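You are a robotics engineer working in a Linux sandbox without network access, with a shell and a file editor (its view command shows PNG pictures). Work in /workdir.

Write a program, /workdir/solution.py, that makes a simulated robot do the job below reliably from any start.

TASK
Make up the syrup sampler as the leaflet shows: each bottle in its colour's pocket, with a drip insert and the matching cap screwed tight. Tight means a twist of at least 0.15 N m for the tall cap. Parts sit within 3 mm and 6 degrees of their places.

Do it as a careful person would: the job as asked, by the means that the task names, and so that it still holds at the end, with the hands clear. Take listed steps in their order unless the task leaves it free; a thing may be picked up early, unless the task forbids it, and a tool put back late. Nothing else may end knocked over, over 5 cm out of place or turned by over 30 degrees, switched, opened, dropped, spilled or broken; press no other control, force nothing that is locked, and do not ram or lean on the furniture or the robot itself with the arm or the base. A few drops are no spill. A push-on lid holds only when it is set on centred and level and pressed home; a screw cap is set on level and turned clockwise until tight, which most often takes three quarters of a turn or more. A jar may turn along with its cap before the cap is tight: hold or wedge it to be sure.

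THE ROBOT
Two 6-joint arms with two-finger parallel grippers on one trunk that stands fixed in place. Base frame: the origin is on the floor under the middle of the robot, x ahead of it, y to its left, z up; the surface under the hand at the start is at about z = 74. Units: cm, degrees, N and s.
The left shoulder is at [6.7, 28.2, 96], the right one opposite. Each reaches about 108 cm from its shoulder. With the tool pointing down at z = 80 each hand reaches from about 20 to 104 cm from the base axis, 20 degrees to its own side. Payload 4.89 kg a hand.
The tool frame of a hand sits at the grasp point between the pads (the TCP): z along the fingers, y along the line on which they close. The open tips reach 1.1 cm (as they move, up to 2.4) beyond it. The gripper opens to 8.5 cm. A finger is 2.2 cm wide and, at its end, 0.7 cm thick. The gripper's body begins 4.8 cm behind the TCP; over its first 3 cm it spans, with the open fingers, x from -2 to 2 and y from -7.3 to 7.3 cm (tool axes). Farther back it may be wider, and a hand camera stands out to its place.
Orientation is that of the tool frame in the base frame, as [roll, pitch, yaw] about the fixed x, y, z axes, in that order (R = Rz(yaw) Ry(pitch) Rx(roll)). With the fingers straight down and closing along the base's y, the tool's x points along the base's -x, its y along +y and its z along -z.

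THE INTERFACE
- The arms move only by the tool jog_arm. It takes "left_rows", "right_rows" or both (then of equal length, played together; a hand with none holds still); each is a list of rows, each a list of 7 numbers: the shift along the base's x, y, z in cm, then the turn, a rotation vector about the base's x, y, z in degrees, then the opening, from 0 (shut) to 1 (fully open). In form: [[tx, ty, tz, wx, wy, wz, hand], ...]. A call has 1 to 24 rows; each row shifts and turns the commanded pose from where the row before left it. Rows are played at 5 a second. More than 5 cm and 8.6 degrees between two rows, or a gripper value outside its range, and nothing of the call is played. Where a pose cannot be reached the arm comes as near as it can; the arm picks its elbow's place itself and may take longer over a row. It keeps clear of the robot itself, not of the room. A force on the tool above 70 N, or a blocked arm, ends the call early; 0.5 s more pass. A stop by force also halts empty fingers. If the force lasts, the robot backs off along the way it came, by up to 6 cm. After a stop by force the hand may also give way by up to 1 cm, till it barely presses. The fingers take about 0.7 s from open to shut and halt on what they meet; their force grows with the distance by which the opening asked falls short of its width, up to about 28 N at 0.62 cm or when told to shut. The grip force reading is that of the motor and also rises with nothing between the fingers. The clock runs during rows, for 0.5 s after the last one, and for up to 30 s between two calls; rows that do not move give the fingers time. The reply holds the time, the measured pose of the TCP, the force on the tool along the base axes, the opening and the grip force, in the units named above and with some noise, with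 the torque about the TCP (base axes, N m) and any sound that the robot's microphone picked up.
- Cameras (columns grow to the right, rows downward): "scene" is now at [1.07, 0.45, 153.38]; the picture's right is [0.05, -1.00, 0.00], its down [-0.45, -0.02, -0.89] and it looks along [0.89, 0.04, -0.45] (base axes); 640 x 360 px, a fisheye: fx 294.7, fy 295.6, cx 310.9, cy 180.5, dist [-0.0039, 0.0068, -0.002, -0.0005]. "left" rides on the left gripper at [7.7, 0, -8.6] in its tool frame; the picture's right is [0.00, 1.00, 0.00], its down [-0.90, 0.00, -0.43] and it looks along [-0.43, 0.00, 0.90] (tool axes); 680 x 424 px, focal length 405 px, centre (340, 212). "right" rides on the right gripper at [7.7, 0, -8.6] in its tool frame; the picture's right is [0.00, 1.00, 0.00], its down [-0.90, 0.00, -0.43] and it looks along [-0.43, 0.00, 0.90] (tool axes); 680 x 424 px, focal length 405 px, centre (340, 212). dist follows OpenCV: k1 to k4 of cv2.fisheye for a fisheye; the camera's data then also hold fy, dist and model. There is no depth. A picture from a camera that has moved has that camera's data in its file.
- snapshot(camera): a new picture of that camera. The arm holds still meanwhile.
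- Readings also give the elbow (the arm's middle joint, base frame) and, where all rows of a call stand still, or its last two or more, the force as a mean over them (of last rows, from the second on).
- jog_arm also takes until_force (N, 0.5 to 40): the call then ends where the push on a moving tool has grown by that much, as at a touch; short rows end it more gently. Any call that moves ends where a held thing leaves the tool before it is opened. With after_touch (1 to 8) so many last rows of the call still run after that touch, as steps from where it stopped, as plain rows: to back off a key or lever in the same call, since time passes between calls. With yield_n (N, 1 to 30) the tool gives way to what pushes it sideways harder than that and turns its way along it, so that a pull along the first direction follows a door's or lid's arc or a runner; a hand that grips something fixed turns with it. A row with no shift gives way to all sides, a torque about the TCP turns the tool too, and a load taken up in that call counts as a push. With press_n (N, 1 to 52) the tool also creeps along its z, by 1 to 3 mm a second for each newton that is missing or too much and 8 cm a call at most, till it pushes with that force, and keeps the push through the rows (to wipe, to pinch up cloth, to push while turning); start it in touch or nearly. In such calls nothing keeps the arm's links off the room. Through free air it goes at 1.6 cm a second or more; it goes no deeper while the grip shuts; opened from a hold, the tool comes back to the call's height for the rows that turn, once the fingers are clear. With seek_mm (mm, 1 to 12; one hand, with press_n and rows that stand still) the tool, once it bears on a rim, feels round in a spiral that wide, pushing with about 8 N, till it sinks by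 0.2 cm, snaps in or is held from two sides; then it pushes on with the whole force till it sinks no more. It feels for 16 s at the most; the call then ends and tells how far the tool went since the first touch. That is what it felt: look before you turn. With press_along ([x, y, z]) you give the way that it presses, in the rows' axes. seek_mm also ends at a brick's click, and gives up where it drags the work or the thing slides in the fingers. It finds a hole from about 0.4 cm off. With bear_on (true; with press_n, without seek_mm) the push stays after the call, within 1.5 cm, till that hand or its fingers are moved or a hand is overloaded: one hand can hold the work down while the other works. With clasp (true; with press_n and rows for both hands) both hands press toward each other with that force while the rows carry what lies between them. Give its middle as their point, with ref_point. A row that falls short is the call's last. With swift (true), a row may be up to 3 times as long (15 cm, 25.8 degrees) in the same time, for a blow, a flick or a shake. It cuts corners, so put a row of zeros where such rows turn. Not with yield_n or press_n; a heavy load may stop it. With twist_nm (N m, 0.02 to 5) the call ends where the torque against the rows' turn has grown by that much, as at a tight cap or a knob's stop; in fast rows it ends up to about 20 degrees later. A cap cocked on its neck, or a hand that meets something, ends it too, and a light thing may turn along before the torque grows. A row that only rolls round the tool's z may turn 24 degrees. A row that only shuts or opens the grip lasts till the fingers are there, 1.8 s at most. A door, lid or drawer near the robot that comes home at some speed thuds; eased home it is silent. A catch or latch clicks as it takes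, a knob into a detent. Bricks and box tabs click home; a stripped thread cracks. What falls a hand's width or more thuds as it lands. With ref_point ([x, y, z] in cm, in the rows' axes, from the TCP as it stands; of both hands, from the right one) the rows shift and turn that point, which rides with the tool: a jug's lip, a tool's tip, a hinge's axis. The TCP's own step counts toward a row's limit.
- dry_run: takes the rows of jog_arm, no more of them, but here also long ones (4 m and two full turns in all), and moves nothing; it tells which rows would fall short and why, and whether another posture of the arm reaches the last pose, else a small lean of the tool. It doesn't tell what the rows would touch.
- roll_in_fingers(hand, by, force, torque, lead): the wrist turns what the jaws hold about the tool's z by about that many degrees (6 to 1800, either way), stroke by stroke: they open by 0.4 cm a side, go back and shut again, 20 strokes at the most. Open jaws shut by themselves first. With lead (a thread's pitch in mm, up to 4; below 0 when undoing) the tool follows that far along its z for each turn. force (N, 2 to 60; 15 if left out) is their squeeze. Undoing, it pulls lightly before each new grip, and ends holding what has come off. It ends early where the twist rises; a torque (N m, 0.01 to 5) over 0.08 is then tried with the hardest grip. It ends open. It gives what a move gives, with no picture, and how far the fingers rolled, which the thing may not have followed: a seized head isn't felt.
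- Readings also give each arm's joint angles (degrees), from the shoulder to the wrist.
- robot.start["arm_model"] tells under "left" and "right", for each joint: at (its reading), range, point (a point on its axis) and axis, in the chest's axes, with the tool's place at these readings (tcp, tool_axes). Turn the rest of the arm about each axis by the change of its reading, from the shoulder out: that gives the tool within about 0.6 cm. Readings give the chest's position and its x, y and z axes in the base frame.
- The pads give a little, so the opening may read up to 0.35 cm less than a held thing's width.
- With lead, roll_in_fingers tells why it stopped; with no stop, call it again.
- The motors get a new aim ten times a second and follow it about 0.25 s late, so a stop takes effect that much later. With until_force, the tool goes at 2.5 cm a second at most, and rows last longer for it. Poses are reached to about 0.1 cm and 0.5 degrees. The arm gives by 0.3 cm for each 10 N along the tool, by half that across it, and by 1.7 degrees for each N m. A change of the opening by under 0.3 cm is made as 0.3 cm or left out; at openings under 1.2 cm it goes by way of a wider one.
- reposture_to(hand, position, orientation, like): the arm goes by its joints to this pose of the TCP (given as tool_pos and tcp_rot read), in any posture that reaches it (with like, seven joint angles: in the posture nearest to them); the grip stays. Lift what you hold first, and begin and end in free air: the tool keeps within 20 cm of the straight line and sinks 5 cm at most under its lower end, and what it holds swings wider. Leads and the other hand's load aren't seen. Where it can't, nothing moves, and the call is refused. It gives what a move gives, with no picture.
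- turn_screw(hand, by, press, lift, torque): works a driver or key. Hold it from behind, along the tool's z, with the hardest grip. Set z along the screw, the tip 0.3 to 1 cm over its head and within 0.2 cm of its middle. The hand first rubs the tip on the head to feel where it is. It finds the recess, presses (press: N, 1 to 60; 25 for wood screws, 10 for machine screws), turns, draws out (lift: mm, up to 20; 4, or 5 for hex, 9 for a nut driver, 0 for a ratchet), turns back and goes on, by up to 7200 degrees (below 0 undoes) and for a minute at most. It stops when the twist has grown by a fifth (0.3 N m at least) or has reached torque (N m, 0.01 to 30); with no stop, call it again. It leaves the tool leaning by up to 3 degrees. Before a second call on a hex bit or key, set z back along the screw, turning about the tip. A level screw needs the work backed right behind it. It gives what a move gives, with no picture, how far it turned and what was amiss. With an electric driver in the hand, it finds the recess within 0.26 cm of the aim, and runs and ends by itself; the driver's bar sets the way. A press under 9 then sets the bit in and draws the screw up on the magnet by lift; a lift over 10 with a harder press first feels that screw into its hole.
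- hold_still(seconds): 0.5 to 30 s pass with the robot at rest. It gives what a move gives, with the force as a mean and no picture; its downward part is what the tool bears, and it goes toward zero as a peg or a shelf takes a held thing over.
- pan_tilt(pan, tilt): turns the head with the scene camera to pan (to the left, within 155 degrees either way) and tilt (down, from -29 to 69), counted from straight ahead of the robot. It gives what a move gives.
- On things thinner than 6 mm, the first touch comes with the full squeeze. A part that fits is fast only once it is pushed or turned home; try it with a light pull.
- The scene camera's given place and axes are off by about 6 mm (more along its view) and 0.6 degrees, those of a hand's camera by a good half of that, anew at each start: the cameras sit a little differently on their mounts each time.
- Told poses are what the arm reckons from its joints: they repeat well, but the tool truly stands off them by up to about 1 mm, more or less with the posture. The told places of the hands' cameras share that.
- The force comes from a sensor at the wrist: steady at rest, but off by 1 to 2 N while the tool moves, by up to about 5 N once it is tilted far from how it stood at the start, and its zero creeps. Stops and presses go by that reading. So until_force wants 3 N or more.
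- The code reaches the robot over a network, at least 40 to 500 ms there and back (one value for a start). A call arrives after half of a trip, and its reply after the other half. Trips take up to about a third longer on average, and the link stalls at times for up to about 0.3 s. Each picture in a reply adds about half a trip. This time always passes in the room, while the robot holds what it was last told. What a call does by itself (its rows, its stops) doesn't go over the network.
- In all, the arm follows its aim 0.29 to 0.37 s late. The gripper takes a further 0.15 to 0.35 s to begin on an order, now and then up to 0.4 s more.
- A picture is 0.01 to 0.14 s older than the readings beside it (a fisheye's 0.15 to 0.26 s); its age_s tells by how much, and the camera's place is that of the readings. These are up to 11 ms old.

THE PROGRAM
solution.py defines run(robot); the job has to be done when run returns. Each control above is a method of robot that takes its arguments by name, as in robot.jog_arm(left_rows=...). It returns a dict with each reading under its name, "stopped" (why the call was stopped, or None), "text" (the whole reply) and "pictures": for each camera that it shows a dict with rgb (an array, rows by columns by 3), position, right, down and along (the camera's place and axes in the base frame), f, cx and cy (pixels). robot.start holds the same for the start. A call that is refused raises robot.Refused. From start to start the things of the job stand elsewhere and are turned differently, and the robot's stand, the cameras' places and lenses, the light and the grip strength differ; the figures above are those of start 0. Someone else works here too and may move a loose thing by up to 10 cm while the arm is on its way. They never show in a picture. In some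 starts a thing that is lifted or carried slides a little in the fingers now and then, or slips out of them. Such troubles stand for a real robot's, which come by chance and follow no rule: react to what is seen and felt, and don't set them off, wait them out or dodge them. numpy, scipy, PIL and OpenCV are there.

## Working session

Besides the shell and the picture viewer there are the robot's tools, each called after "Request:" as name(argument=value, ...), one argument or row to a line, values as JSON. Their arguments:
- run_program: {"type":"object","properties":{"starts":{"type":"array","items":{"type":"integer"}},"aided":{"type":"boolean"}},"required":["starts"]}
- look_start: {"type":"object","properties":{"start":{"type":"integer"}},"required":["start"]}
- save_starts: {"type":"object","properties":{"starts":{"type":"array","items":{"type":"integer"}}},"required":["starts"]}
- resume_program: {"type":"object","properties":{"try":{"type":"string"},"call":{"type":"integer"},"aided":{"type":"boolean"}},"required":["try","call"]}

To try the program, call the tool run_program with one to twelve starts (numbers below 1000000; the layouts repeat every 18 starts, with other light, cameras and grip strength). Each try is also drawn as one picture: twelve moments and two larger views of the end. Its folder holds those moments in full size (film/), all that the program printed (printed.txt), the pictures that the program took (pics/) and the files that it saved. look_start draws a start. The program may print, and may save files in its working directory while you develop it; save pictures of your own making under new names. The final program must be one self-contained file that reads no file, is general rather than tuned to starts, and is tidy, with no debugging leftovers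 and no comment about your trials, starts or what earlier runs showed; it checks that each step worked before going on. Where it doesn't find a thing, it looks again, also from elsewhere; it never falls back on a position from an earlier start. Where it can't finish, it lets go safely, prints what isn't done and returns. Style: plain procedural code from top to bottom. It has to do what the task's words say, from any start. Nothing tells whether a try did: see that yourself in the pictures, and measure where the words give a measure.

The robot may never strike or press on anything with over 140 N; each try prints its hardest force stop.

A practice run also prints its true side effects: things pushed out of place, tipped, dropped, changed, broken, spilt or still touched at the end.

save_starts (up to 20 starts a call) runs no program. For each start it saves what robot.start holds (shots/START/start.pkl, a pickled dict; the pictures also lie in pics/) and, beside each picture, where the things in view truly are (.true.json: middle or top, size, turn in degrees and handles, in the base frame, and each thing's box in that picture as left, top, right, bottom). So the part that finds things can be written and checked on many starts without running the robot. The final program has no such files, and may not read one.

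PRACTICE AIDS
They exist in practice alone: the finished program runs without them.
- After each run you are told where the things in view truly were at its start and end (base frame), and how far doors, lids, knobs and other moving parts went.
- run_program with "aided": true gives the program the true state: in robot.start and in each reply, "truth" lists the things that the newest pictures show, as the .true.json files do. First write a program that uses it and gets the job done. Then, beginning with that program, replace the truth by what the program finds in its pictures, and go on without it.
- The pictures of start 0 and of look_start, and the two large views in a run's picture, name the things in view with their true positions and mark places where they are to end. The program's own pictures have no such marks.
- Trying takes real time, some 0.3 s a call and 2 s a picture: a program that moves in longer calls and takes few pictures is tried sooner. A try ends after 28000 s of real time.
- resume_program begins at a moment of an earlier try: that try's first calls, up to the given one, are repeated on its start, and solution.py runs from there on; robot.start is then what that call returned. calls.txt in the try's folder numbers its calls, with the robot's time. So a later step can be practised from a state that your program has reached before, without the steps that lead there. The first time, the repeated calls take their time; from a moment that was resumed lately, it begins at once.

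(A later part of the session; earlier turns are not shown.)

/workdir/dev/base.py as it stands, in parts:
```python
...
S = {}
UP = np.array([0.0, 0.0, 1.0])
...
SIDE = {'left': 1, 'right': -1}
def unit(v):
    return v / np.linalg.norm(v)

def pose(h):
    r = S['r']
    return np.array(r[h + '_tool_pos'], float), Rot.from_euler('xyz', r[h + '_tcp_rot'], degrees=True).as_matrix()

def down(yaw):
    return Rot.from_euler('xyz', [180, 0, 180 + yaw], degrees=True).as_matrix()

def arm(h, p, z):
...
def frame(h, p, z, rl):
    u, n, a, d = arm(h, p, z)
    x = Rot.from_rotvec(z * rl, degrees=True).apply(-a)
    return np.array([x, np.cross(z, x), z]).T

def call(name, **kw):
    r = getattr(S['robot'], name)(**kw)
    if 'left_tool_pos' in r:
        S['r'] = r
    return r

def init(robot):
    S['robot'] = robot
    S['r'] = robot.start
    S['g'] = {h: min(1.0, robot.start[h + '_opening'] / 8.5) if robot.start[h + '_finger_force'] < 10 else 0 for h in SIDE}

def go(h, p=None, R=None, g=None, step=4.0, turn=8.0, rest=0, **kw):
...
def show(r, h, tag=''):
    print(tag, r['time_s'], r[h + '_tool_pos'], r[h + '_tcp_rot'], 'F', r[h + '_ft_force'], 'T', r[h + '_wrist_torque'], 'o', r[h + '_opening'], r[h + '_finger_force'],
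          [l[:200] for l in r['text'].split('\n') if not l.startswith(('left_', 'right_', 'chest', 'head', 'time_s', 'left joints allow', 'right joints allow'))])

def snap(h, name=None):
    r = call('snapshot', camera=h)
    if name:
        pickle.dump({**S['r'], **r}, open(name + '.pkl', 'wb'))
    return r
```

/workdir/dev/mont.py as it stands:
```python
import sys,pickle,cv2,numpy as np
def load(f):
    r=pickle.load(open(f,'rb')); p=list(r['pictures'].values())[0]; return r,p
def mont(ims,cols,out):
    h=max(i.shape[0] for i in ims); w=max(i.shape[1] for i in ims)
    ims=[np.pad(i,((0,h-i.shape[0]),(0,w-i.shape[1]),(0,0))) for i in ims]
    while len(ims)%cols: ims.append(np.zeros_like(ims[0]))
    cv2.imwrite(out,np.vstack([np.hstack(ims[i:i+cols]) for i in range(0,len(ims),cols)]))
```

```bash
cd /workdir; cat > dev/m2.py <<'EOF'
import sys; sys.path.insert(0,'dev')
from mont import *
from scipy.spatial.transform import Rotation as Rot
from scipy.optimize import least_squares
d='runs/005_start0/'
def cam(p): return np.array(p['position']),np.array([p['right'],p['down'],p['along']]).T
obs=[]
for i in range(5):
    r,p=load(d+f'cad{i}.pkl'); c,M=cam(p)
    R=Rot.from_euler('xyz',r['right_tcp_rot'],degrees=True).as_matrix(); t=np.array(r['right_tool_pos'])
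    print((R.T@(c-t)).round(3),(R.T@M[:,2]).round(4))
    hsv=cv2.cvtColor(cv2.GaussianBlur(p['rgb'],(0,0),0.7),cv2.COLOR_RGB2HSV_FULL).astype(float); H=hsv[...,0]*360/256; Sa=hsv[...,1]/255; V=hsv[...,2]
    for k,(h,dh,s) in enumerate([(50,4,.5),(352,14,.35),(140,40,.3),(255,35,.25),(27,5,.6)]):
        m=((np.abs((H-h+180)%360-180)<dh)&(Sa>s)&(V>90)).astype(np.uint8)
        n,l,st,ce=cv2.connectedComponentsWithStats(m)
        a=np.radians(-29); X=np.array([72,13.7,77.4])+(k-2)*5.6*np.array([np.cos(a),np.sin(a),0])-2.55*np.array([-np.sin(a),np.cos(a),0])
        q=M.T@(X-c); u=q[:2]/q[2]*p['f']+[340,212]
        b=[j for j in range(1,n) if st[j,4]>150 and np.linalg.norm(ce[j]-u)<25]
        if b and 30<u[1]<400 and 630>u[0]>45: obs.append((c,M,k,ce[b[0]],i)); 
def res(x):
    o=[]
    for c,M,k,u,i in obs:
        a=x[8]; X=np.array([x[6],x[7],77.4])+(k-2)*5.6*np.array([np.cos(a),np.sin(a),0])
        M2=M@Rot.from_rotvec(x[3:6]).as_matrix(); q=M2.T@(X-c-M@x[:3]); o+=list(q[:2]/q[2]*404.8+[339.5,211.5]-u)
    return np.array(o)
s=least_squares(res,[0,0,0,0,0,0,70.8,11.5,np.radians(-29)],loss='soft_l1',f_scale=.5); x=s.x
print(x[:3],np.degrees(x[3:6]),x[6:8],np.degrees(x[8])); print(res(x).round(1))
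np.save('tmp/cal0R.npy',x)
ims=[]
for n,ax,ext,sc in (('g0',1,(-12,12,-23,3),25),('g1',0,(-12,12,-23,3),25),('g3_0.42',0,(-5,7,-10,3),50),('g5',1,(-6,6,-10,3),50)):
    r,p=load(d+f'{n}.pkl'); c,M=cam(p); M2=M@Rot.from_rotvec(x[3:6]).as_matrix(); c=c+M@x[:3]
    R=Rot.from_euler('xyz',r['left_tcp_rot'],degrees=True).as_matrix(); t=np.array(r['left_tool_pos'])
    if ax==1: ax=0
    else: ax=1
    uu,vv=np.meshgrid(np.arange(ext[0],ext[1],1/sc),np.arange(ext[2],ext[3],1/sc))
    X=t+uu[...,None]*R[:,ax]+vv[...,None]*R[:,2]
    q=(X-c)@M2; u=(q[...,:2]/q[...,2:]*404.8+[339.5,211.5]).astype(np.float32)
    im=cv2.remap(p['rgb'][...,::-1].copy(),u[...,0],u[...,1],cv2.INTER_CUBIC)
    im=(255*(im/255)**0.6).astype(np.uint8)
    for g in range(ext[0],ext[1]):
        for k in range(ext[2],ext[3]): cv2.circle(im,((g-ext[0])*sc,(k-ext[2])*sc),2 if g and k else 3,(0,0,255) if g%5 and k%5 else (0,255,255),-1)
    ims.append(im)
mont(ims,2,'tmp/a.png')
EOF
python3 dev/m2.py
```

```text
[ 7.673 -0.059 -8.711] [-0.4301 -0.0011  0.9028]
[ 7.719 -0.024 -8.718] [-4.292e-01 -1.000e-04  9.032e-01]
[ 7.722  0.015 -8.714] [-4.286e-01 -1.000e-04  9.035e-01]
[ 7.647 -0.015 -8.713] [-0.431  -0.      0.9023]
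[ 7.689 -0.04  -8.682] [-4.300e-01 -7.000e-04  9.029e-01]
[-0.44068093  0.04004511 -0.47135572] [-0.42266206  0.49864617 -0.57465736] [70.76705028 11.39537441] -28.26623770891716
[-0.1 -0.1  0.1 -0.5 -0.  -0.9  0.3 -0.7 -0.1 -0.1 -0.   0.1 -0.  -0.4
  0.1  0.1 -0.4  0.1  0.   0.1 -0.   0.3  0.6  0.9  0.5  0.9  0.3 -0.2
  0.4 -0.2  0.1 -0.3 10.4  5.  -0.8  0.2 -0.7 -0.1 -0.9 -0.4 -5.2  2.2]
```

View /workdir/tmp/a.png

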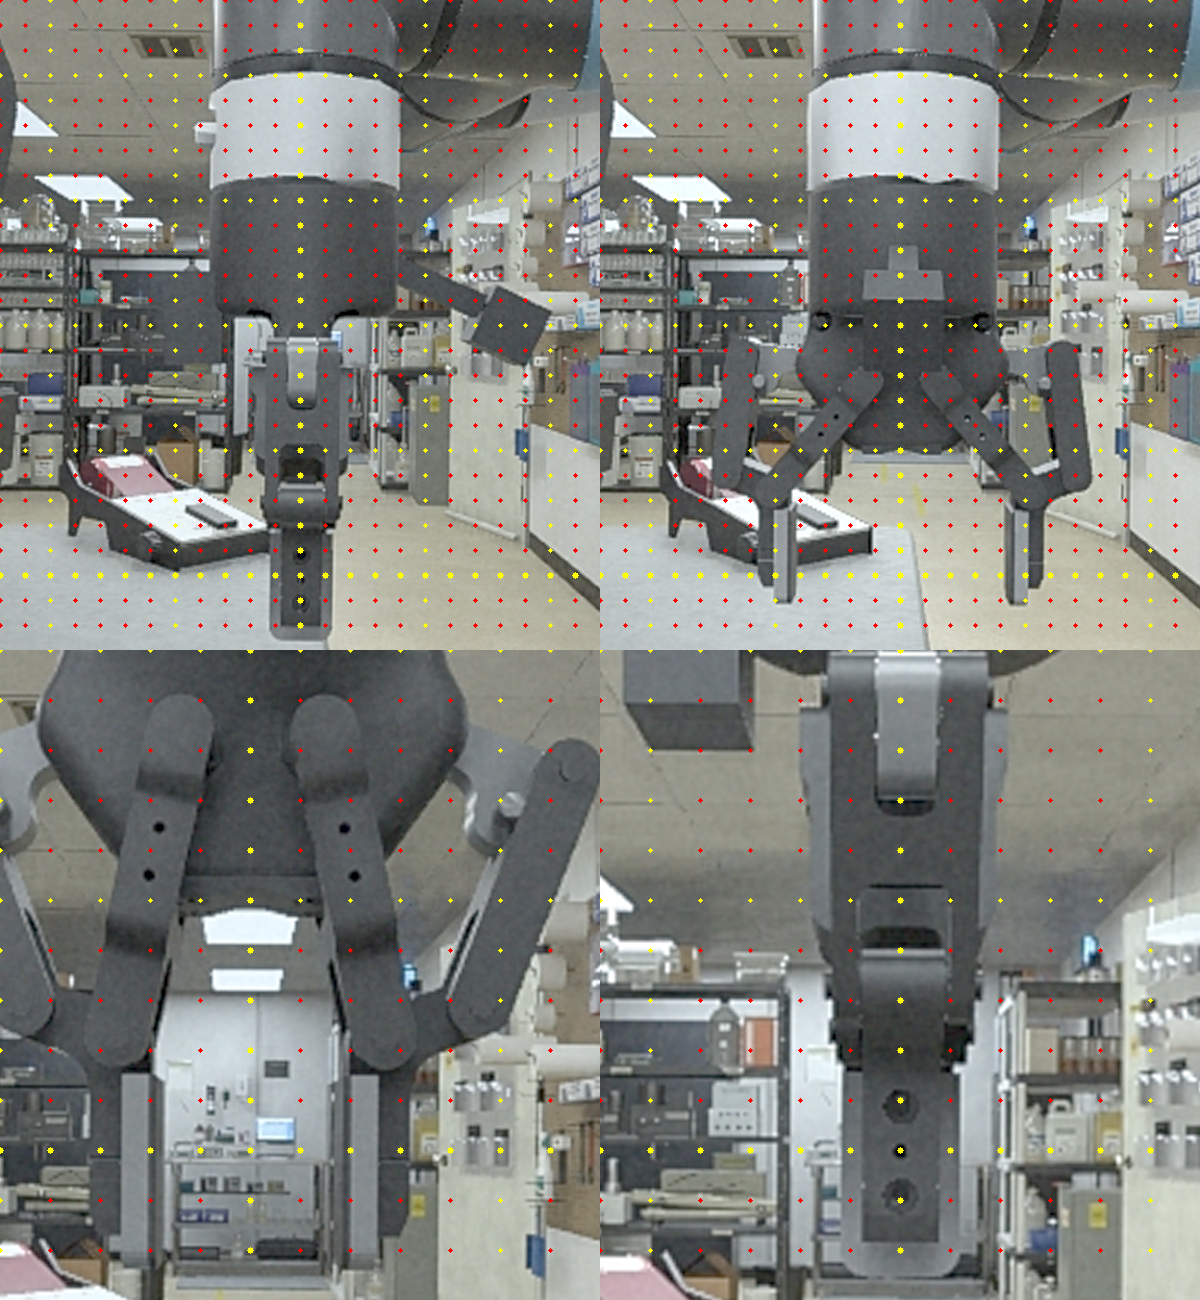

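```bash
cd /workdir; cat dev/base.py > solution.py; cat >> solution.py <<'EOF'

def tr(r, key):
    print('   truth', [(t['name'][:14], t['centre'], t['yaw'], t['tilt']) for t in r['truth'] if key in t['name'] and abs(t['centre'][1] - 15) < 16 and t['centre'][0] < 66])

def run(robot):
    init(robot)
    go('right', [55, -30, 105])
    go('left', [72, 13.7, 90], down(-28.5), g=1)
    go('left', [71.98, 13.62, 77.2])
    go('left', g=0)
    go('left', [72, 13.7, 80])
    go('left', [58, 15, 80], down(-90))
    r = go('left', [58, 15, 76.8], step=0.5, until_force=5); show(r, 'left', 'down')
    c = pose('left')[0]
    go('left', g=1)
    go('left', [58, 15, 100])
    for name, b, yaw, k in (('lav', [60.8, 54.8], 18, 3), ('cherry', [72.5, 58.6], -32, 1), ('mint', [82.6, 42.6], 31, 2)):
        go('left', [*b, 95], down(yaw), g=0.65, rest=1)
        go('left', [*b, 81.2], rest=1)
        r = go('left', g=0); show(r, 'left', 'grip')
        r = go('left', [*b, 90], rest=3); show(r, 'left', 'lift')
        q = c[:2] + [0, -5.6 * (k - 2)]
        go('left', [q[0], q[1], 91], down(-90))
        r = go('left', [q[0], q[1], 85.5], rest=1); snap('left', name + '_hover')
        r = go('left', [q[0], q[1], 80.5], step=0.5, until_force=5); show(r, 'left', 'in')
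        r = go('left', g=0.6); show(r, 'left', 'open')
        go('left', [q[0], q[1], 95]); tr(snap('left'), 'bottle')
    go('left', [55, 55, 105], down(0))
    for b, k in (([54.8, -11.1], 3), ([57.9, -3.8], 2)):
        go('right', [*b, 90], down(0), g=0.3)
        go('right', [*b, 78.5], rest=1)
        r = go('right', g=0); show(r, 'right', 'grip')
        go('right', [*b, 92])
        q = c[:2] + [0, -5.6 * (k - 2)]
        go('right', [q[0] + 2.5, q[1], 89], rest=1); snap('right', f'ins{k}_hover')
        go('right', [q[0], q[1], 88], rest=1)
        r = go('right', [q[0], q[1], 85], step=0.3, until_force=4); show(r, 'right', 'in'); tr(snap('right', f'ins{k}_in'), 'insert')
        for j in range(5):
            r = call('jog_arm', right_rows=[[0, 0, -0.2, 0, 0, 0, 0]] + [[0, 0, 0, 0, 0, 0, 0]] * 3); show(r, 'right', 'push')
        tr(snap('right'), 'insert')
        call('jog_arm', right_rows=[[0, 0, 0.8, 0, 0, 0, 0]])
        r = go('right', g=0.3); show(r, 'right', 'open')
        go('right', [q[0] + 2.5, q[1], 92], rest=1); tr(snap('right', f'ins{k}_done'), 'insert')
    b, k = [64.7, -23.6], 3
    go('right', [*b, 92], down(0), g=0.5)
    go('right', [*b, 77.8], rest=1)
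    r = go('right', g=0); show(r, 'right', 'grip')
    go('right', [*b, 93])
    q = c[:2] + [0, -5.6 * (k - 2)]
    go('right', [q[0], q[1], 93], down(120))
    go('right', [q[0], q[1], 89], rest=1); snap('right', 'cap_hover')
    r = go('right', [q[0], q[1], 84], step=0.3, until_force=4); show(r, 'right', 'on'); tr(snap('right', 'cap_on'), 'cap')
    for j in range(8):
        r = call('jog_arm', right_rows=[[0, 0, 0, 0, 0, -8, 0]] * 4 + [[0, 0, 0, 0, 0, 0, 0]] * 2, press_n=5, twist_nm=0.2); show(r, 'right', 'turn')
        if r['stopped']: break
    tr(snap('right'), 'cap')
    r = go('right', g=0.45); show(r, 'right', 'open')
    r = call('roll_in_fingers', hand='right', by=720, force=20, torque=0.25, lead=3); show(r, 'right', 'roll'); print(r['text'][-400:])
    go('right', [q[0], q[1], 95], rest=1); tr(snap('right', 'cap_done'), '')
EOF
```

```text
(no output)
```

Request:
run_program(
  starts=[0],
  aided=true,
)

```text
start 0: the program ran to its end; ended at 207 s after 103 calls; force stops 0; side effects: none; picture: runs/006_start0/film.png
truly, at the start (base frame, cm): sampler caddy middle [72.0, 13.7, 75.7], turned -29.0 degrees; square vanilla bottle middle [74.5, 45.2, 79.1], turned 28.0 degrees; drip insert middle [71.9, -22.7, 76.0], turned -152.0 degrees; square cherry bottle middle [72.5, 58.6, 79.1], turned 58.0 degrees; drip insert middle [72.1, -3.4, 76.0], turned -118.0 degrees; square mint bottle middle [82.6, 42.6, 79.1], turned -59.0 degrees; drip insert middle [77.4, -25.3, 75.2], turned 72.0 degrees; square lavender bottle middle [60.8, 54.8, 79.1], turned 18.0 degrees; drip insert middle [57.9, -3.8, 76.0], turned 27.0 degrees; square ginger bottle middle [84.0, 53.2, 79.1], turned 69.0 degrees; drip insert middle [54.8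, -11.1, 76.0], turned -50.0 degrees; tall cap middle [80.7, -19.6, 76.3], turned -70.0 degrees; tall cap middle [77.0, -5.4, 76.3], turned 133.0 degrees; tall cap middle [88.8, -18.9, 75.4], turned 96.0 degrees; tall cap middle [64.7, -23.6, 76.3], turned -168.0 degrees; tall cap middle [84.5, -6.7, 76.3], turned -35.0 degrees
truly, at the end (base frame, cm): sampler caddy middle [58.1, 15.0, 75.7], turned -90.0 degrees; square vanilla bottle middle [74.5, 45.2, 79.1], turned 28.0 degrees; square cherry bottle middle [58.2, 20.6, 79.1], turned 0.0 degrees; drip insert middle [72.1, -3.4, 76.0], turned -118.0 degrees; square mint bottle middle [58.1, 15.0, 79.1], turned -179.0 degrees; square lavender bottle middle [58.1, 9.4, 79.1], turned -89.0 degrees; drip insert middle [58.1, 15.0, 83.7], turned 26.0 degrees; square ginger bottle middle [84.0, 53.2, 79.1], turned 69.0 degrees; drip insert middle [58.1, 9.4, 83.7], turned -53.0 degrees; tall cap middle [80.7, -19.6, 76.3], turned -70.0 degrees; tall cap middle [77.0, -5.4, 76.3], turned 133.0 degrees; tall cap middle [88.8, -18.9, 75.4], turned 96.0 degrees; tall cap middle [58.1, 9.4, 83.7], turned -63.0 degrees; tall cap middle [84.5, -6.7, 76.3], turned -35.0 degrees; cap board middle [69.8, -13.3, 74.9], turned -91.0 degrees; bottle board middle [72.3, 48.3, 74.4], turned -86.0 degrees
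', [58.1, 15.0, 83.7], 26.0, 0), ('drip insert', [58.1, 9.5, 83.7], -49.0, 0)]
grip 131.3 [64.67, -23.59, 77.72] [-179.8, 0.0, -180.0] F [-0.7, -0.6, 0.5] T [0.11, -0.07, 0.03] o 2.88 28.0 []
on 141.2 [58.1, 9.39, 85.69] [179.9, 0.0, -60.3] F [-0.2, -0.2, 1.1] T [0.0, 0.04, 0.01] o 2.88 28.0 ["stopped in row 14 (right hand): the force on the tool changed by as much as was asked; the commanded pose now lies on the row's line, as far along as the tool got"]
   truth [('tall cap', [58.1, 9.4, 84.3], -48.0, 0)]
turn 143.2 [58.06, 9.42, 85.66] [180.0, 0.1, -92.2] F [-1.0, -0.5, 4.6] T [-0.01, -0.04, 0.05] o 2.88 27.8 []
turn 145.1 [58.02, 9.42, 85.62] [-179.9, 0.1, -123.9] F [-0.8, -0.2, 4.8] T [-0.02, -0.02, 0.04] o 2.88 27.6 []
turn 147.0 [58.03, 9.43, 85.59] [-179.9, 0.0, -156.0] F [-0.6, -0.6, 4.3] T [0.02, 0.04, 0.03] o 2.88 27.4 []
turn 148.9 [58.03, 9.44, 85.57] [-179.8, 0.1, 172.0] F [-0.6, -0.9, 6.8] T [-0.01, 0.09, 0.03] o 2.88 28.0 []
turn 150.8 [58.05, 9.41, 85.56] [-179.9, 0.1, 140.1] F [-1.4, -1.0, 6.0] T [0.01, -0.01, 0.02] o 2.88 27.5 []
turn 152.7 [58.06, 9.41, 85.54] [-179.9, 0.1, 108.2] F [-0.5, -0.2, 4.4] T [-0.06, 0.05, 0.02] o 2.88 27.6 []
turn 154.6 [58.08, 9.41, 85.51] [-179.9, 0.1, 75.8] F [-0.8, -0.7, 4.3] T [0.01, 0.02, 0.02] o 2.88 28.0 []
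turn 156.4 [58.07, 9.44, 85.46] [-179.9, 0.1, 44.0] F [-0.8, -0.5, 4.4] T [-0.01, 0.0, 0.03] o 2.88 27.9 []
   truth [('tall cap', [58.1, 9.4, 84.1], 56.0, 0)]
open 158.2 [58.06, 9.44, 85.47] [-179.9, 0.1, 44.0] F [-0.1, -0.2, 0.0] T [0.03, -0.01, 0.01] o 3.87 0.0 []
roll 205.6 [58.09, 9.38, 85.12] [-179.6, 0.4, 151.4] F [0.0, -0.1, 0.1] T [0.03, 0.0, 0.0] o 4.32 0.0 ['fingers rolled: 472.0', 'strokes: 5', 'stopped: the twist at the wrist rose to the torque asked for']

right_wrist_torque: [0.03, 0.0, 0.0]
right_opening: 4.32
right_finger_force: 0.0
right_joint angles: [34.2, 40.7, 0.0, 78.1, 118.6, 90.5, 62.8]
right_elbow: [28.52, -25.81, 128.2]
chest position: [-0.0, 0.0, 96.0]
chest axes: [[1.0, 0.0, 0.0], [0.0, 1.0, 0.0], [0.0, 0.0, 1.0]]
head pan, tilt: [2.7, 27.0]
fingers rolled: 472.0
strokes: 5
stopped: the twist at the wrist rose to the torque asked for
   truth [('sampler caddy', [58.1, 15.0, 75.7], -90.0, 0), ('square cherry ', [58.2, 20.6, 79.1], 0.0, 0), ('square mint bo', [58.1, 15.0, 79.1], -179.0, 0), ('square lavende', [58.1, 9.4, 79.1], -89.0, 0), ('drip insert', [58.1, 15.0, 83.7], 26.0, 0), ('drip insert', [58.1, 9.4, 83.7], -53.0, 0), ('tall cap', [58.1, 9.4, 83.7], -63.0, 0)]
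```

```bash
cd /workdir; cut -c1-330 runs/006_start0/printed.txt | head -40
```

```text
down 13.1 [58.04, 15.02, 77.21] [-179.8, -0.1, 90.0] F [0.0, 0.2, -1.8] T [0.02, 0.01, 0.04] o 6.4 27.8 ["stopped in row 7 (left hand): the force on the tool changed by as much as was asked; the commanded pose now lies on the row's line, as far along as the tool got"]
grip 23.3 [60.81, 54.75, 81.25] [179.9, 0.1, -162.2] F [0.1, -1.0, 1.0] T [-0.13, -0.01, 0.02] o 3.58 28.3 []
lift 25.2 [60.82, 54.82, 90.0] [179.8, 0.0, -162.2] F [-0.1, 0.3, -1.5] T [-0.05, -0.03, -0.01] o 3.58 27.5 []
in 34.4 [58.06, 9.41, 81.23] [-179.9, -0.1, 90.1] F [-0.3, 0.0, 1.8] T [-0.04, 0.09, -0.02] o 3.58 27.6 ["stopped in row 10 (left hand): the force on the tool changed by as much as was asked; the commanded pose now lies on the row's line, as far along as the tool got"]
open 35.7 [58.06, 9.41, 81.23] [-179.9, -0.1, 90.1] F [0.2, 0.0, 0.6] T [0.0, 0.03, 0.02] o 5.12 0.0 []
   truth [('square lavende', [58.1, 9.4, 79.1], -90.0, 0)]
grip 44.6 [72.52, 58.55, 81.19] [-179.7, -0.1, 147.9] F [0.0, 0.5, 0.3] T [-0.02, 0.01, 0.01] o 3.58 27.4 []
lift 46.4 [72.48, 58.61, 89.98] [-179.7, -0.1, 147.9] F [0.0, 0.2, -1.7] T [-0.03, 0.0, -0.01] o 3.58 27.5 []
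in 52.6 [58.08, 20.63, 83.55] [179.8, -0.1, 90.5] F [-0.2, -0.1, -1.2] T [-0.01, -0.01, 0.0] o 3.58 27.5 ["stopped in row 6 (left hand): the force on the tool changed by as much as was asked; the commanded pose now lies on the row's line, as far along as the tool got"]
open 53.9 [58.08, 20.63, 83.59] [179.7, -0.1, 90.5] F [0.1, 0.2, 0.2] T [-0.04, 0.01, 0.0] o 5.12 0.0 []
   truth [('square cherry ', [58.1, 20.6, 79.1], 0.0, 0), ('square lavende', [58.1, 9.4, 79.1], -90.0, 0)]
grip 63.0 [82.59, 42.58, 81.29] [-179.8, 0.0, -149.5] F [-0.1, 0.1, 0.5] T [0.0, 0.0, 0.01] o 3.65 27.3 []
lift 64.9 [82.56, 42.66, 89.94] [-179.8, -0.1, -149.5] F [-0.3, 0.2, -1.7] T [-0.04, -0.05, -0.01] o 3.65 27.2 []
in 72.8 [58.09, 15.0, 81.29] [180.0, 0.4, 90.4] F [-0.3, 0.4, 0.1] T [0.12, 0.08, -0.01] o 3.65 27.6 ["stopped in row 10 (left hand): the force on the tool changed by as much as was asked; the commanded pose now lies on the row's line, as far along as the tool got"]
open 74.1 [58.09, 15.01, 81.29] [180.0, 0.4, 90.4] F [0.2, -0.1, 0.2] T [0.02, 0.03, 0.01] o 5.15 0.0 []
   truth [('square cherry ', [58.1, 20.6, 79.1], 0.0, 0), ('square mint bo', [58.1, 14.9, 79.1], -179.0, 0), ('square lavende', [58.1, 9.4, 79.1], -90.0, 0)]
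grip 83.6 [54.75, -11.15, 78.58] [180.0, 0.0, -180.0] F [-0.4, 0.0, 0.3] T [-0.01, -0.05, 0.01] o 1.25 27.9 []
in 90.8 [58.08, 9.38, 86.23] [179.8, 0.2, -180.0] F [-0.3, -0.3, 0.2] T [0.03, -0.03, 0.02] o 1.22 28.0 ["stopped in row 9 (right hand): the force on the tool changed by as much as was asked; the commanded pose now lies on the row's line, as far along as the tool got"]
   truth [('drip insert', [58.1, 9.4, 83.7], -49.0, 0)]
push 92.4 [58.09, 9.38, 86.23] [179.9, 0.3, -180.0] F [-0.4, -0.2, 3.8] T [-0.06, 0.02, 0.01] o 1.22 27.5 []
push 93.9 [58.1, 9.39, 86.23] [179.9, 0.3, -180.0] F [-1.2, -0.7, 6.3] T [-0.07, 0.03, 0.01] o 1.22 27.9 []
push 95.3 [58.11, 9.41, 86.22] [179.9, 0.3, 179.9] F [-1.9, -1.3, 10.0] T [-0.09, 0.05, -0.01] o 1.22 28.0 []
push 96.8 [58.13, 9.43, 86.22] [179.8, 0.3, 179.9] F [-2.6, -2.0, 14.2] T [-0.07, 0.08, -0.03] o 1.22 27.6 []
push 98.3 [58.16, 9.48, 86.21] [179.8, 0.4, 179.9] F [-3.5, -2.4, 18.0] T [-0.09, 0.08, -0.04] o 1.22 28.1 []
   truth [('drip insert', [58.2, 9.5, 83.7], -49.0, 0)]
open 101.0 [58.13, 9.45, 86.22] [179.8, 0.2, -180.0] F [-0.8, 0.0, 0.4] T [-0.01, -0.11, 0.02] o 2.59 0.0 []
   truth [('drip insert', [58.1, 9.4, 83.7], -49.0, 0)]
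grip 106.9 [57.92, -3.77, 78.49] [-179.8, -0.2, 180.0] F [0.3, -0.2, 0.4] T [0.04, 0.03, 0.01] o 1.25 28.2 []
in 113.8 [58.06, 14.97, 86.21] [-179.9, -0.3, 180.0] F [-0.2, 0.2, 0.8] T [-0.05, -0.08, 0.01] o 1.25 27.9 ["stopped in row 8 (right hand): the force on the tool changed by as much as was asked; the commanded pose now lies on the row's line, as far along as the tool got"]
   truth [('drip insert', [58.0, 15.0, 83.7], 27.0, 1), ('drip insert', [58.1, 9.4, 83.7], -49.0, 0)]
push 115.4 [58.09, 14.97, 86.19] [-180.0, -0.2, 180.0] F [0.3, -0.1, 3.9] T [-0.03, -0.04, 0.01] o 1.25 28.3 []
push 116.9 [58.07, 14.99, 86.18] [179.9, -0.1, 180.0] F [0.7, -0.7, 7.6] T [0.06, -0.01, 0.0] o 1.25 28.0 []
push 118.4 [58.11, 15.01, 86.18] [-180.0, -0.2, 180.0] F [-1.6, -1.7, 11.8] T [-0.01, 0.01, 0.02] o 1.25 28.1 []
push 119.9 [58.1, 15.01, 86.18] [-180.0, -0.1, 180.0] F [-0.8, -2.5, 15.7] T [-0.01, 0.0, 0.01] o 1.25 27.5 []
push 121.4 [58.11, 15.04, 86.16] [-180.0, 0.0, 180.0] F [-0.9, -2.2, 17.0] T [-0.05, -0.03, 0.01] o 1.25 27.7 []
   truth [('drip insert', [58.1, 15.0, 83.7], 27.0, 0), ('drip insert', [58.1, 9.5, 83.7], -49.0, 0)]
open 124.1 [58.08, 15.03, 86.17] [-179.9, -0.1, -180.0] F [-0.3, 0.2, 0.6] T [-0.04, -0.03, 0.01] o 2.59 0.1 []
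   truth [('drip insert', [58.1, 15.0, 83.7], 26.0, 0), ('drip insert', [58.1, 9.5, 83.7], -49.0, 0)]
grip 131.3 [64.67, -23.59, 77.72] [-179.8, 0.0, -180.0] F [-0.7, -0.6, 0.5] T [0.11, -0.07, 0.03] o 2.88 28.0 []
on 141.2 [58.1, 9.39, 85.69] [179.9, 0.0, -60.3] F [-0.2, -0.2, 1.1] T [0.0, 0.04, 0.01] o 2.88 28.0 ["stopped in row 14 (right hand): the force on the tool changed by as much as was asked; the commanded pose now lies on the row's line, as far along as the tool got"]
```

```bash
cd /workdir; grep -n "" runs/006_start0/calls.txt | sed -n '86,92p' | cut -d: -f2; cat dev/base.py > solution.py; cat >> solution.py <<'EOF'

def show(r, h, tag=''):
    print(tag, r['time_s'], r[h + '_tool_pos'], r[h + '_joint angles'][6], 'F', r[h + '_ft_force'], 'T', r[h + '_wrist_torque'][2], 'o', r[h + '_opening'],
          [l[:100] for l in r['text'].split('\n') if not l.startswith(('left_', 'right_', 'chest', 'head', 'time_s', 'left joints allow', 'right joints allow'))])

def tr(r, key):
    print('   truth', [(t['name'][:14], t['centre'], t['yaw'], t['tilt']) for t in r['truth'] if key in t['name'] and abs(t['centre'][1] - 15) < 16 and t['centre'][0] < 66])

def run(robot):
    init(robot)
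    S['g']['right'] = 0
    Z = [0, 0, 0, 0, 0, 0]
    r = call('jog_arm', right_rows=[[0, 0, -0.02, 0, 0, -24, 0]] * 10, twist_nm=0.12); show(r, 'right', 'turn')
    r = call('jog_arm', right_rows=[Z + [0.44]]); show(r, 'right', 'open')
    r = call('jog_arm', right_rows=[[0, 0, 0, 0, 0, 24, 0.44]] * 13 + [Z + [0.44]] + [Z + [0]]); show(r, 'right', 'back')
    r = call('jog_arm', right_rows=[[0, 0, -0.02, 0, 0, -24, 0]] * 13, twist_nm=0.12); show(r, 'right', 'turn')
    r = call('jog_arm', right_rows=[Z + [0.44]] + [[0, 0, 0, 0, 0, 24, 0.44]] * 13 + [Z + [0.44]] + [Z + [0]]); show(r, 'right', 'back')
    r = call('jog_arm', right_rows=[[0, 0, -0.02, 0, 0, -24, 0]] * 4, twist_nm=0.12); show(r, 'right', 'turn')
    tr(snap('right'), 'ca')
    for j in range(22):
        r = call('jog_arm', right_rows=[[0, 0, -0.005, 0, 0, -6, 0]] + [Z + [0]] * 3); show(r, 'right', 'step')
        if j % 4 == 3: tr(snap('right'), 'ca')
    tr(snap('right'), '')
EOF
```

```text
86 136.5 s jog_arm
87 137.8 s jog_arm
88 137.9 s snapshot
89 141.2 s jog_arm
90 141.3 s snapshot
91 143.2 s jog_arm
92 145.1 s jog_arm
```

Request:
resume_program(
  try="006_start0",
  call=89,
  aided=true,
)

```text
start 0: the program ran to its end; ended at 194 s after 35 calls; force stops 0; side effects: sa cap3 is still touched; picture: runs/007_start0/film.png
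truly, at the start (base frame, cm): sampler caddy middle [72.0, 13.7, 75.7], turned -29.0 degrees; square vanilla bottle middle [74.5, 45.2, 79.1], turned 28.0 degrees; drip insert middle [71.9, -22.7, 76.0], turned -152.0 degrees; square cherry bottle middle [72.5, 58.6, 79.1], turned 58.0 degrees; drip insert middle [72.1, -3.4, 76.0], turned -118.0 degrees; square mint bottle middle [82.6, 42.6, 79.1], turned -59.0 degrees; drip insert middle [77.4, -25.3, 75.2], turned 72.0 degrees; square lavender bottle middle [60.8, 54.8, 79.1], turned 18.0 degrees; drip insert middle [57.9, -3.8, 76.0], turned 27.0 degrees; square ginger bottle middle [84.0, 53.2, 79.1], turned 69.0 degrees; drip insert middle [54.8, -11.1, 76.0], turned -50.0 degrees; tall cap middle [80.7, -19.6, 76.3], turned -70.0 degrees; tall cap middle [77.0, -5.4, 76.3], turned 133.0 degrees; tall cap middle [88.8, -18.9, 75.4], turned 96.0 degrees; tall cap middle [64.7, -23.6, 76.3], turned -168.0 degrees; tall cap middle [84.5, -6.7, 76.3], turned -35.0 degrees
truly, at the end (base frame, cm): sampler caddy middle [58.1, 15.0, 75.7], turned -90.0 degrees; square vanilla bottle middle [74.5, 45.2, 79.1], turned 28.0 degrees; square cherry bottle middle [58.2, 20.6, 79.1], turned 0.0 degrees; drip insert middle [72.1, -3.4, 76.0], turned -118.0 degrees; square mint bottle middle [58.1, 15.0, 79.1], turned -179.0 degrees; square lavender bottle middle [58.1, 9.4, 79.1], turned -94.0 degrees; drip insert middle [58.1, 15.0, 83.7], turned 26.0 degrees; square ginger bottle middle [84.0, 53.2, 79.1], turned 69.0 degrees; tall cap middle [80.7, -19.6, 76.3], turned -70.0 degrees; tall cap middle [77.0, -5.4, 76.3], turned 133.0 degrees; tall cap middle [58.1, 9.4, 83.7], turned -84.0 degrees; tall cap middle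 [84.5, -6.7, 76.3], turned -35.0 degrees; cap board middle [69.8, -13.3, 74.9], turned -91.0 degrees; bottle board middle [72.3, 48.3, 74.4], turned -86.0 degrees; spares board middle [73.2, 11.6, 51.4], turned -91.0 degrees
r caddy', [58.1, 15.0, 75.7], -90.0, 0), ('tall cap', [58.1, 9.4, 83.8], 24.0, 0)]
step 161.4 [58.04, 9.37, 85.18] -55.9 F [0.1, 0.1, 0.0] T 0.0 o 2.82 []
step 162.8 [58.04, 9.37, 85.18] -49.8 F [-0.4, -0.2, 0.5] T 0.01 o 2.82 []
step 164.3 [58.03, 9.37, 85.17] -43.8 F [0.1, -0.3, 2.9] T 0.03 o 2.82 []
step 165.8 [58.03, 9.37, 85.17] -37.8 F [-0.2, 0.2, 2.7] T 0.03 o 2.82 []
   truth [('sampler caddy', [58.1, 15.0, 75.7], -90.0, 0), ('tall cap', [58.1, 9.4, 83.8], 0.0, 0)]
step 167.4 [58.03, 9.37, 85.16] -31.8 F [-0.7, 0.1, 2.5] T 0.03 o 2.82 []
step 168.9 [58.02, 9.38, 85.16] -26.1 F [-0.6, -0.4, 2.6] T 0.03 o 2.82 []
step 170.4 [58.02, 9.38, 85.15] -20.1 F [-0.2, 0.2, 3.2] T 0.03 o 2.82 []
step 171.9 [58.02, 9.38, 85.15] -13.9 F [-0.2, 0.3, 3.3] T 0.03 o 2.82 []
   truth [('sampler caddy', [58.1, 15.0, 75.7], -90.0, 0), ('tall cap', [58.1, 9.4, 83.7], -24.0, 0)]
step 173.7 [58.02, 9.38, 85.14] -7.9 F [-0.2, -0.4, 3.4] T 0.04 o 2.82 []
step 175.2 [58.02, 9.39, 85.14] -1.8 F [-0.6, -0.4, 3.4] T 0.01 o 2.82 []
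step 176.7 [58.0, 9.41, 85.11] 4.2 F [-0.5, 0.0, 2.9] T 0.03 o 2.82 []
step 178.2 [58.0, 9.42, 85.11] 9.9 F [-0.7, -0.3, 3.2] T 0.02 o 2.82 []
   truth [('sampler caddy', [58.1, 15.0, 75.7], -90.0, 0), ('tall cap', [58.1, 9.4, 83.7], -48.0, 0)]
step 179.8 [58.0, 9.42, 85.1] 16.0 F [-0.1, -0.5, 3.1] T 0.09 o 2.82 []
step 181.3 [58.0, 9.42, 85.1] 21.7 F [-0.6, -0.9, 3.4] T 0.16 o 2.82 []
step 182.8 [58.02, 9.43, 85.1] 27.6 F [-2.4, -0.7, 3.1] T 0.23 o 2.82 []
step 184.3 [58.0, 9.43, 85.1] 33.6 F [-0.5, -0.3, 2.7] T 0.31 o 2.82 []
   truth [('sampler caddy', [58.1, 15.0, 75.7], -90.0, 0), ('tall cap', [58.1, 9.4, 83.7], -71.0, 0)]
step 185.8 [58.02, 9.44, 85.1] 39.5 F [-2.8, -0.7, 2.7] T 0.39 o 2.82 []
step 187.3 [58.01, 9.44, 85.1] 45.5 F [-0.2, -0.2, 2.9] T 0.47 o 2.82 []
step 188.9 [58.03, 9.44, 85.08] 51.1 F [-0.2, -0.5, 4.8] T 0.48 o 2.85 []
step 190.4 [58.01, 9.44, 85.06] 57.6 F [-0.8, 0.3, 3.5] T 0.43 o 2.88 []
   truth [('sampler caddy', [58.1, 15.0, 75.7], -90.0, 0), ('tall cap', [58.1, 9.4, 83.7], -84.0, 0)]
step 192.0 [58.03, 9.45, 85.05] 63.6 F [-2.6, -1.2, 3.9] T 0.35 o 2.88 []
step 193.5 [58.07, 9.42, 85.04] 69.8 F [-0.7, -0.6, 3.3] T 0.25 o 2.88 []
   truth [('sampler caddy', [58.1, 15.0, 75.7], -90.0, 0), ('square cherry ', [58.2, 20.6, 79.1], 0.0, 0), ('square mint bo', [58.1, 15.0, 79.1], -179.0, 0), ('square lavende', [58.1, 9.4, 79.1], -94.0, 0), ('drip insert', [58.1, 15.0, 83.7], 26.0, 0), ('tall cap', [58.1, 9.4, 83.7], -84.0, 0)]
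```

```bash
cd /workdir; ls runs; cut -c1-230 runs/007*/printed.txt | head -40
```

```text
002_start0
003_start0
004_start0
005_start0
006_start0
007_start0
turn 143.9 [58.01, 9.4, 85.5] 153.9 F [-1.5, 0.2, 0.2] T 0.04 o 2.88 []
open 145.2 [58.1, 9.4, 85.51] 153.9 F [-1.0, -0.5, 0.3] T 0.02 o 3.78 []
back 149.7 [58.0, 9.38, 85.46] -158.0 F [0.0, -0.3, 0.4] T 0.0 o 2.88 []
turn 153.4 [58.06, 9.38, 85.2] 154.1 F [-0.2, -0.5, 0.4] T 0.02 o 2.88 []
back 158.3 [58.05, 9.44, 85.25] -158.0 F [-0.2, -0.4, 0.3] T 0.0 o 2.82 []
turn 159.8 [58.05, 9.37, 85.19] -61.9 F [-0.4, 0.1, 0.5] T 0.03 o 2.82 []
   truth [('sampler caddy', [58.1, 15.0, 75.7], -90.0, 0), ('tall cap', [58.1, 9.4, 83.8], 24.0, 0)]
step 161.4 [58.04, 9.37, 85.18] -55.9 F [0.1, 0.1, 0.0] T 0.0 o 2.82 []
step 162.8 [58.04, 9.37, 85.18] -49.8 F [-0.4, -0.2, 0.5] T 0.01 o 2.82 []
step 164.3 [58.03, 9.37, 85.17] -43.8 F [0.1, -0.3, 2.9] T 0.03 o 2.82 []
step 165.8 [58.03, 9.37, 85.17] -37.8 F [-0.2, 0.2, 2.7] T 0.03 o 2.82 []
   truth [('sampler caddy', [58.1, 15.0, 75.7], -90.0, 0), ('tall cap', [58.1, 9.4, 83.8], 0.0, 0)]
step 167.4 [58.03, 9.37, 85.16] -31.8 F [-0.7, 0.1, 2.5] T 0.03 o 2.82 []
step 168.9 [58.02, 9.38, 85.16] -26.1 F [-0.6, -0.4, 2.6] T 0.03 o 2.82 []
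step 170.4 [58.02, 9.38, 85.15] -20.1 F [-0.2, 0.2, 3.2] T 0.03 o 2.82 []
step 171.9 [58.02, 9.38, 85.15] -13.9 F [-0.2, 0.3, 3.3] T 0.03 o 2.82 []
   truth [('sampler caddy', [58.1, 15.0, 75.7], -90.0, 0), ('tall cap', [58.1, 9.4, 83.7], -24.0, 0)]
step 173.7 [58.02, 9.38, 85.14] -7.9 F [-0.2, -0.4, 3.4] T 0.04 o 2.82 []
step 175.2 [58.02, 9.39, 85.14] -1.8 F [-0.6, -0.4, 3.4] T 0.01 o 2.82 []
step 176.7 [58.0, 9.41, 85.11] 4.2 F [-0.5, 0.0, 2.9] T 0.03 o 2.82 []
step 178.2 [58.0, 9.42, 85.11] 9.9 F [-0.7, -0.3, 3.2] T 0.02 o 2.82 []
   truth [('sampler caddy', [58.1, 15.0, 75.7], -90.0, 0), ('tall cap', [58.1, 9.4, 83.7], -48.0, 0)]
step 179.8 [58.0, 9.42, 85.1] 16.0 F [-0.1, -0.5, 3.1] T 0.09 o 2.82 []
step 181.3 [58.0, 9.42, 85.1] 21.7 F [-0.6, -0.9, 3.4] T 0.16 o 2.82 []
step 182.8 [58.02, 9.43, 85.1] 27.6 F [-2.4, -0.7, 3.1] T 0.23 o 2.82 []
step 184.3 [58.0, 9.43, 85.1] 33.6 F [-0.5, -0.3, 2.7] T 0.31 o 2.82 []
   truth [('sampler caddy', [58.1, 15.0, 75.7], -90.0, 0), ('tall cap', [58.1, 9.4, 83.7], -71.0, 0)]
step 185.8 [58.02, 9.44, 85.1] 39.5 F [-2.8, -0.7, 2.7] T 0.39 o 2.82 []
step 187.3 [58.01, 9.44, 85.1] 45.5 F [-0.2, -0.2, 2.9] T 0.47 o 2.82 []
step 188.9 [58.03, 9.44, 85.08] 51.1 F [-0.2, -0.5, 4.8] T 0.48 o 2.85 []
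step 190.4 [58.01, 9.44, 85.06] 57.6 F [-0.8, 0.3, 3.5] T 0.43 o 2.88 []
   truth [('sampler caddy', [58.1, 15.0, 75.7], -90.0, 0), ('tall cap', [58.1, 9.4, 83.7], -84.0, 0)]
step 192.0 [58.03, 9.45, 85.05] 63.6 F [-2.6, -1.2, 3.9] T 0.35 o 2.88 []
step 193.5 [58.07, 9.42, 85.04] 69.8 F [-0.7, -0.6, 3.3] T 0.25 o 2.88 []
   truth [('sampler caddy', [58.1, 15.0, 75.7], -90.0, 0), ('square cherry ', [58.2, 20.6, 79.1], 0.0, 0), ('square mint bo', [58.1, 15.0, 79.1], -179.0, 0), ('square lavende', [58.1, 9.4, 79.1], -94.0, 0), ('drip insert', [58.1, 
```

```bash
cd /workdir; cat dev/base.py > solution.py; cat >> solution.py <<'EOF'

def reach_pose(h, p, yaw):
    p = np.array(p, float)
    out = unit(np.array([p[0] - 6, p[1] - 42 * SIDE[h], 0]))
    for lean in range(0, 50, 3):
        Q = Rot.from_rotvec(np.cross(out, UP) * lean, degrees=True).as_matrix()
        R = Q @ down(yaw)
        if arm(h, p, R[:, 2])[3] < 80:
            break
    return p, R

def spin(h, by):
    z = pose(h)[1][:, 2]
    n = int(np.ceil(abs(by) / 23))
    call('jog_arm', **{h + '_rows': [[0, 0, 0, *map(float, z * by / n), float(S['g'][h])]] * n + [[0] * 6 + [float(S['g'][h])]]})

def run(robot):
    init(robot)
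    T = {}
    park = {'left': [42, 58, 112], 'right': [42, -48, 112]}
    def keep(r):
        for t in r['truth']:
            if 'board' in t['name'] or 'caddy' in t['name'] or 'leaflet' in t['name']:
                T[t['name']] = t
    keep(robot.start)
    things = robot.start['truth']
    go('right', park['right'], step=4.9)
    for h in ('left', 'right'):
        for i, y in enumerate([45, 15] if h == 'left' else [-30, 0]):
            go(h, [48, y, 115], down(0), g=0.0, step=4.9, rest=1)
            keep(snap(h, f'{h}_over{i}'))
        name = 'bottle board' if h == 'left' else 'cap board'
        mine = [t for t in things if ('bottle' in t['name']) == (h == 'left') and 'caddy' not in t['name'] and 'board' not in t['name']]
        c = np.array(T[name]['centre'] if name in T else np.mean([t['centre'] for t in mine], 0))
        for i, (dx, dy) in enumerate([(-20, -4), (-2, 4)]):
            go(h, *reach_pose(h, [c[0] + dx, c[1] + dy, 102], 0), step=4.9, rest=1)
            keep(snap(h, f'{h}_board{i}'))
        odd = [t for t in mine if t['tilt'] > 10]
        for key in ('bottle', 'cap', 'insert'):
            odd += [t for t in mine if key in t['name'] and t['tilt'] <= 10][:1]
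        for i, t in enumerate(odd):
            c = np.array(t['centre'])
            p = [c[0] - 3, c[1], 90] if h == 'left' else [c[0], c[1], 82.5]
            go(h, *reach_pose(h, np.add(p, [0, 0, 5]), -45), g=1.0, step=4.9)
            go(h, *reach_pose(h, p, -45), rest=1)
            keep(snap(h, f'{h}_near{i}a'))
            spin(h, -90)
            keep(snap(h, f'{h}_near{i}b'))
            go(h, pose(h)[0] + [0, 0, 6])
        c = np.array(T['sampler caddy']['centre'])
        p, R = reach_pose(h, [c[0] - 4, c[1], 92], 0)
        go(h, pose(h)[0] * [1, 1, 0] + [0, 0, 98])
        go(h, p, frame(h, p, R[:, 2], -110), step=4.9, rest=1)
        for i in range(3):
            if i:
                spin(h, 110)
            keep(snap(h, f'{h}_cal{i}'))
        go(h, park[h], down(0), step=4.9)
    call('pan_tilt', pan=8, tilt=38)
    keep(snap('scene', 'scene'))
    pickle.dump({**robot.start, 'T': T}, open('start.pkl', 'wb'))
EOF
```

```text
(no output)
```

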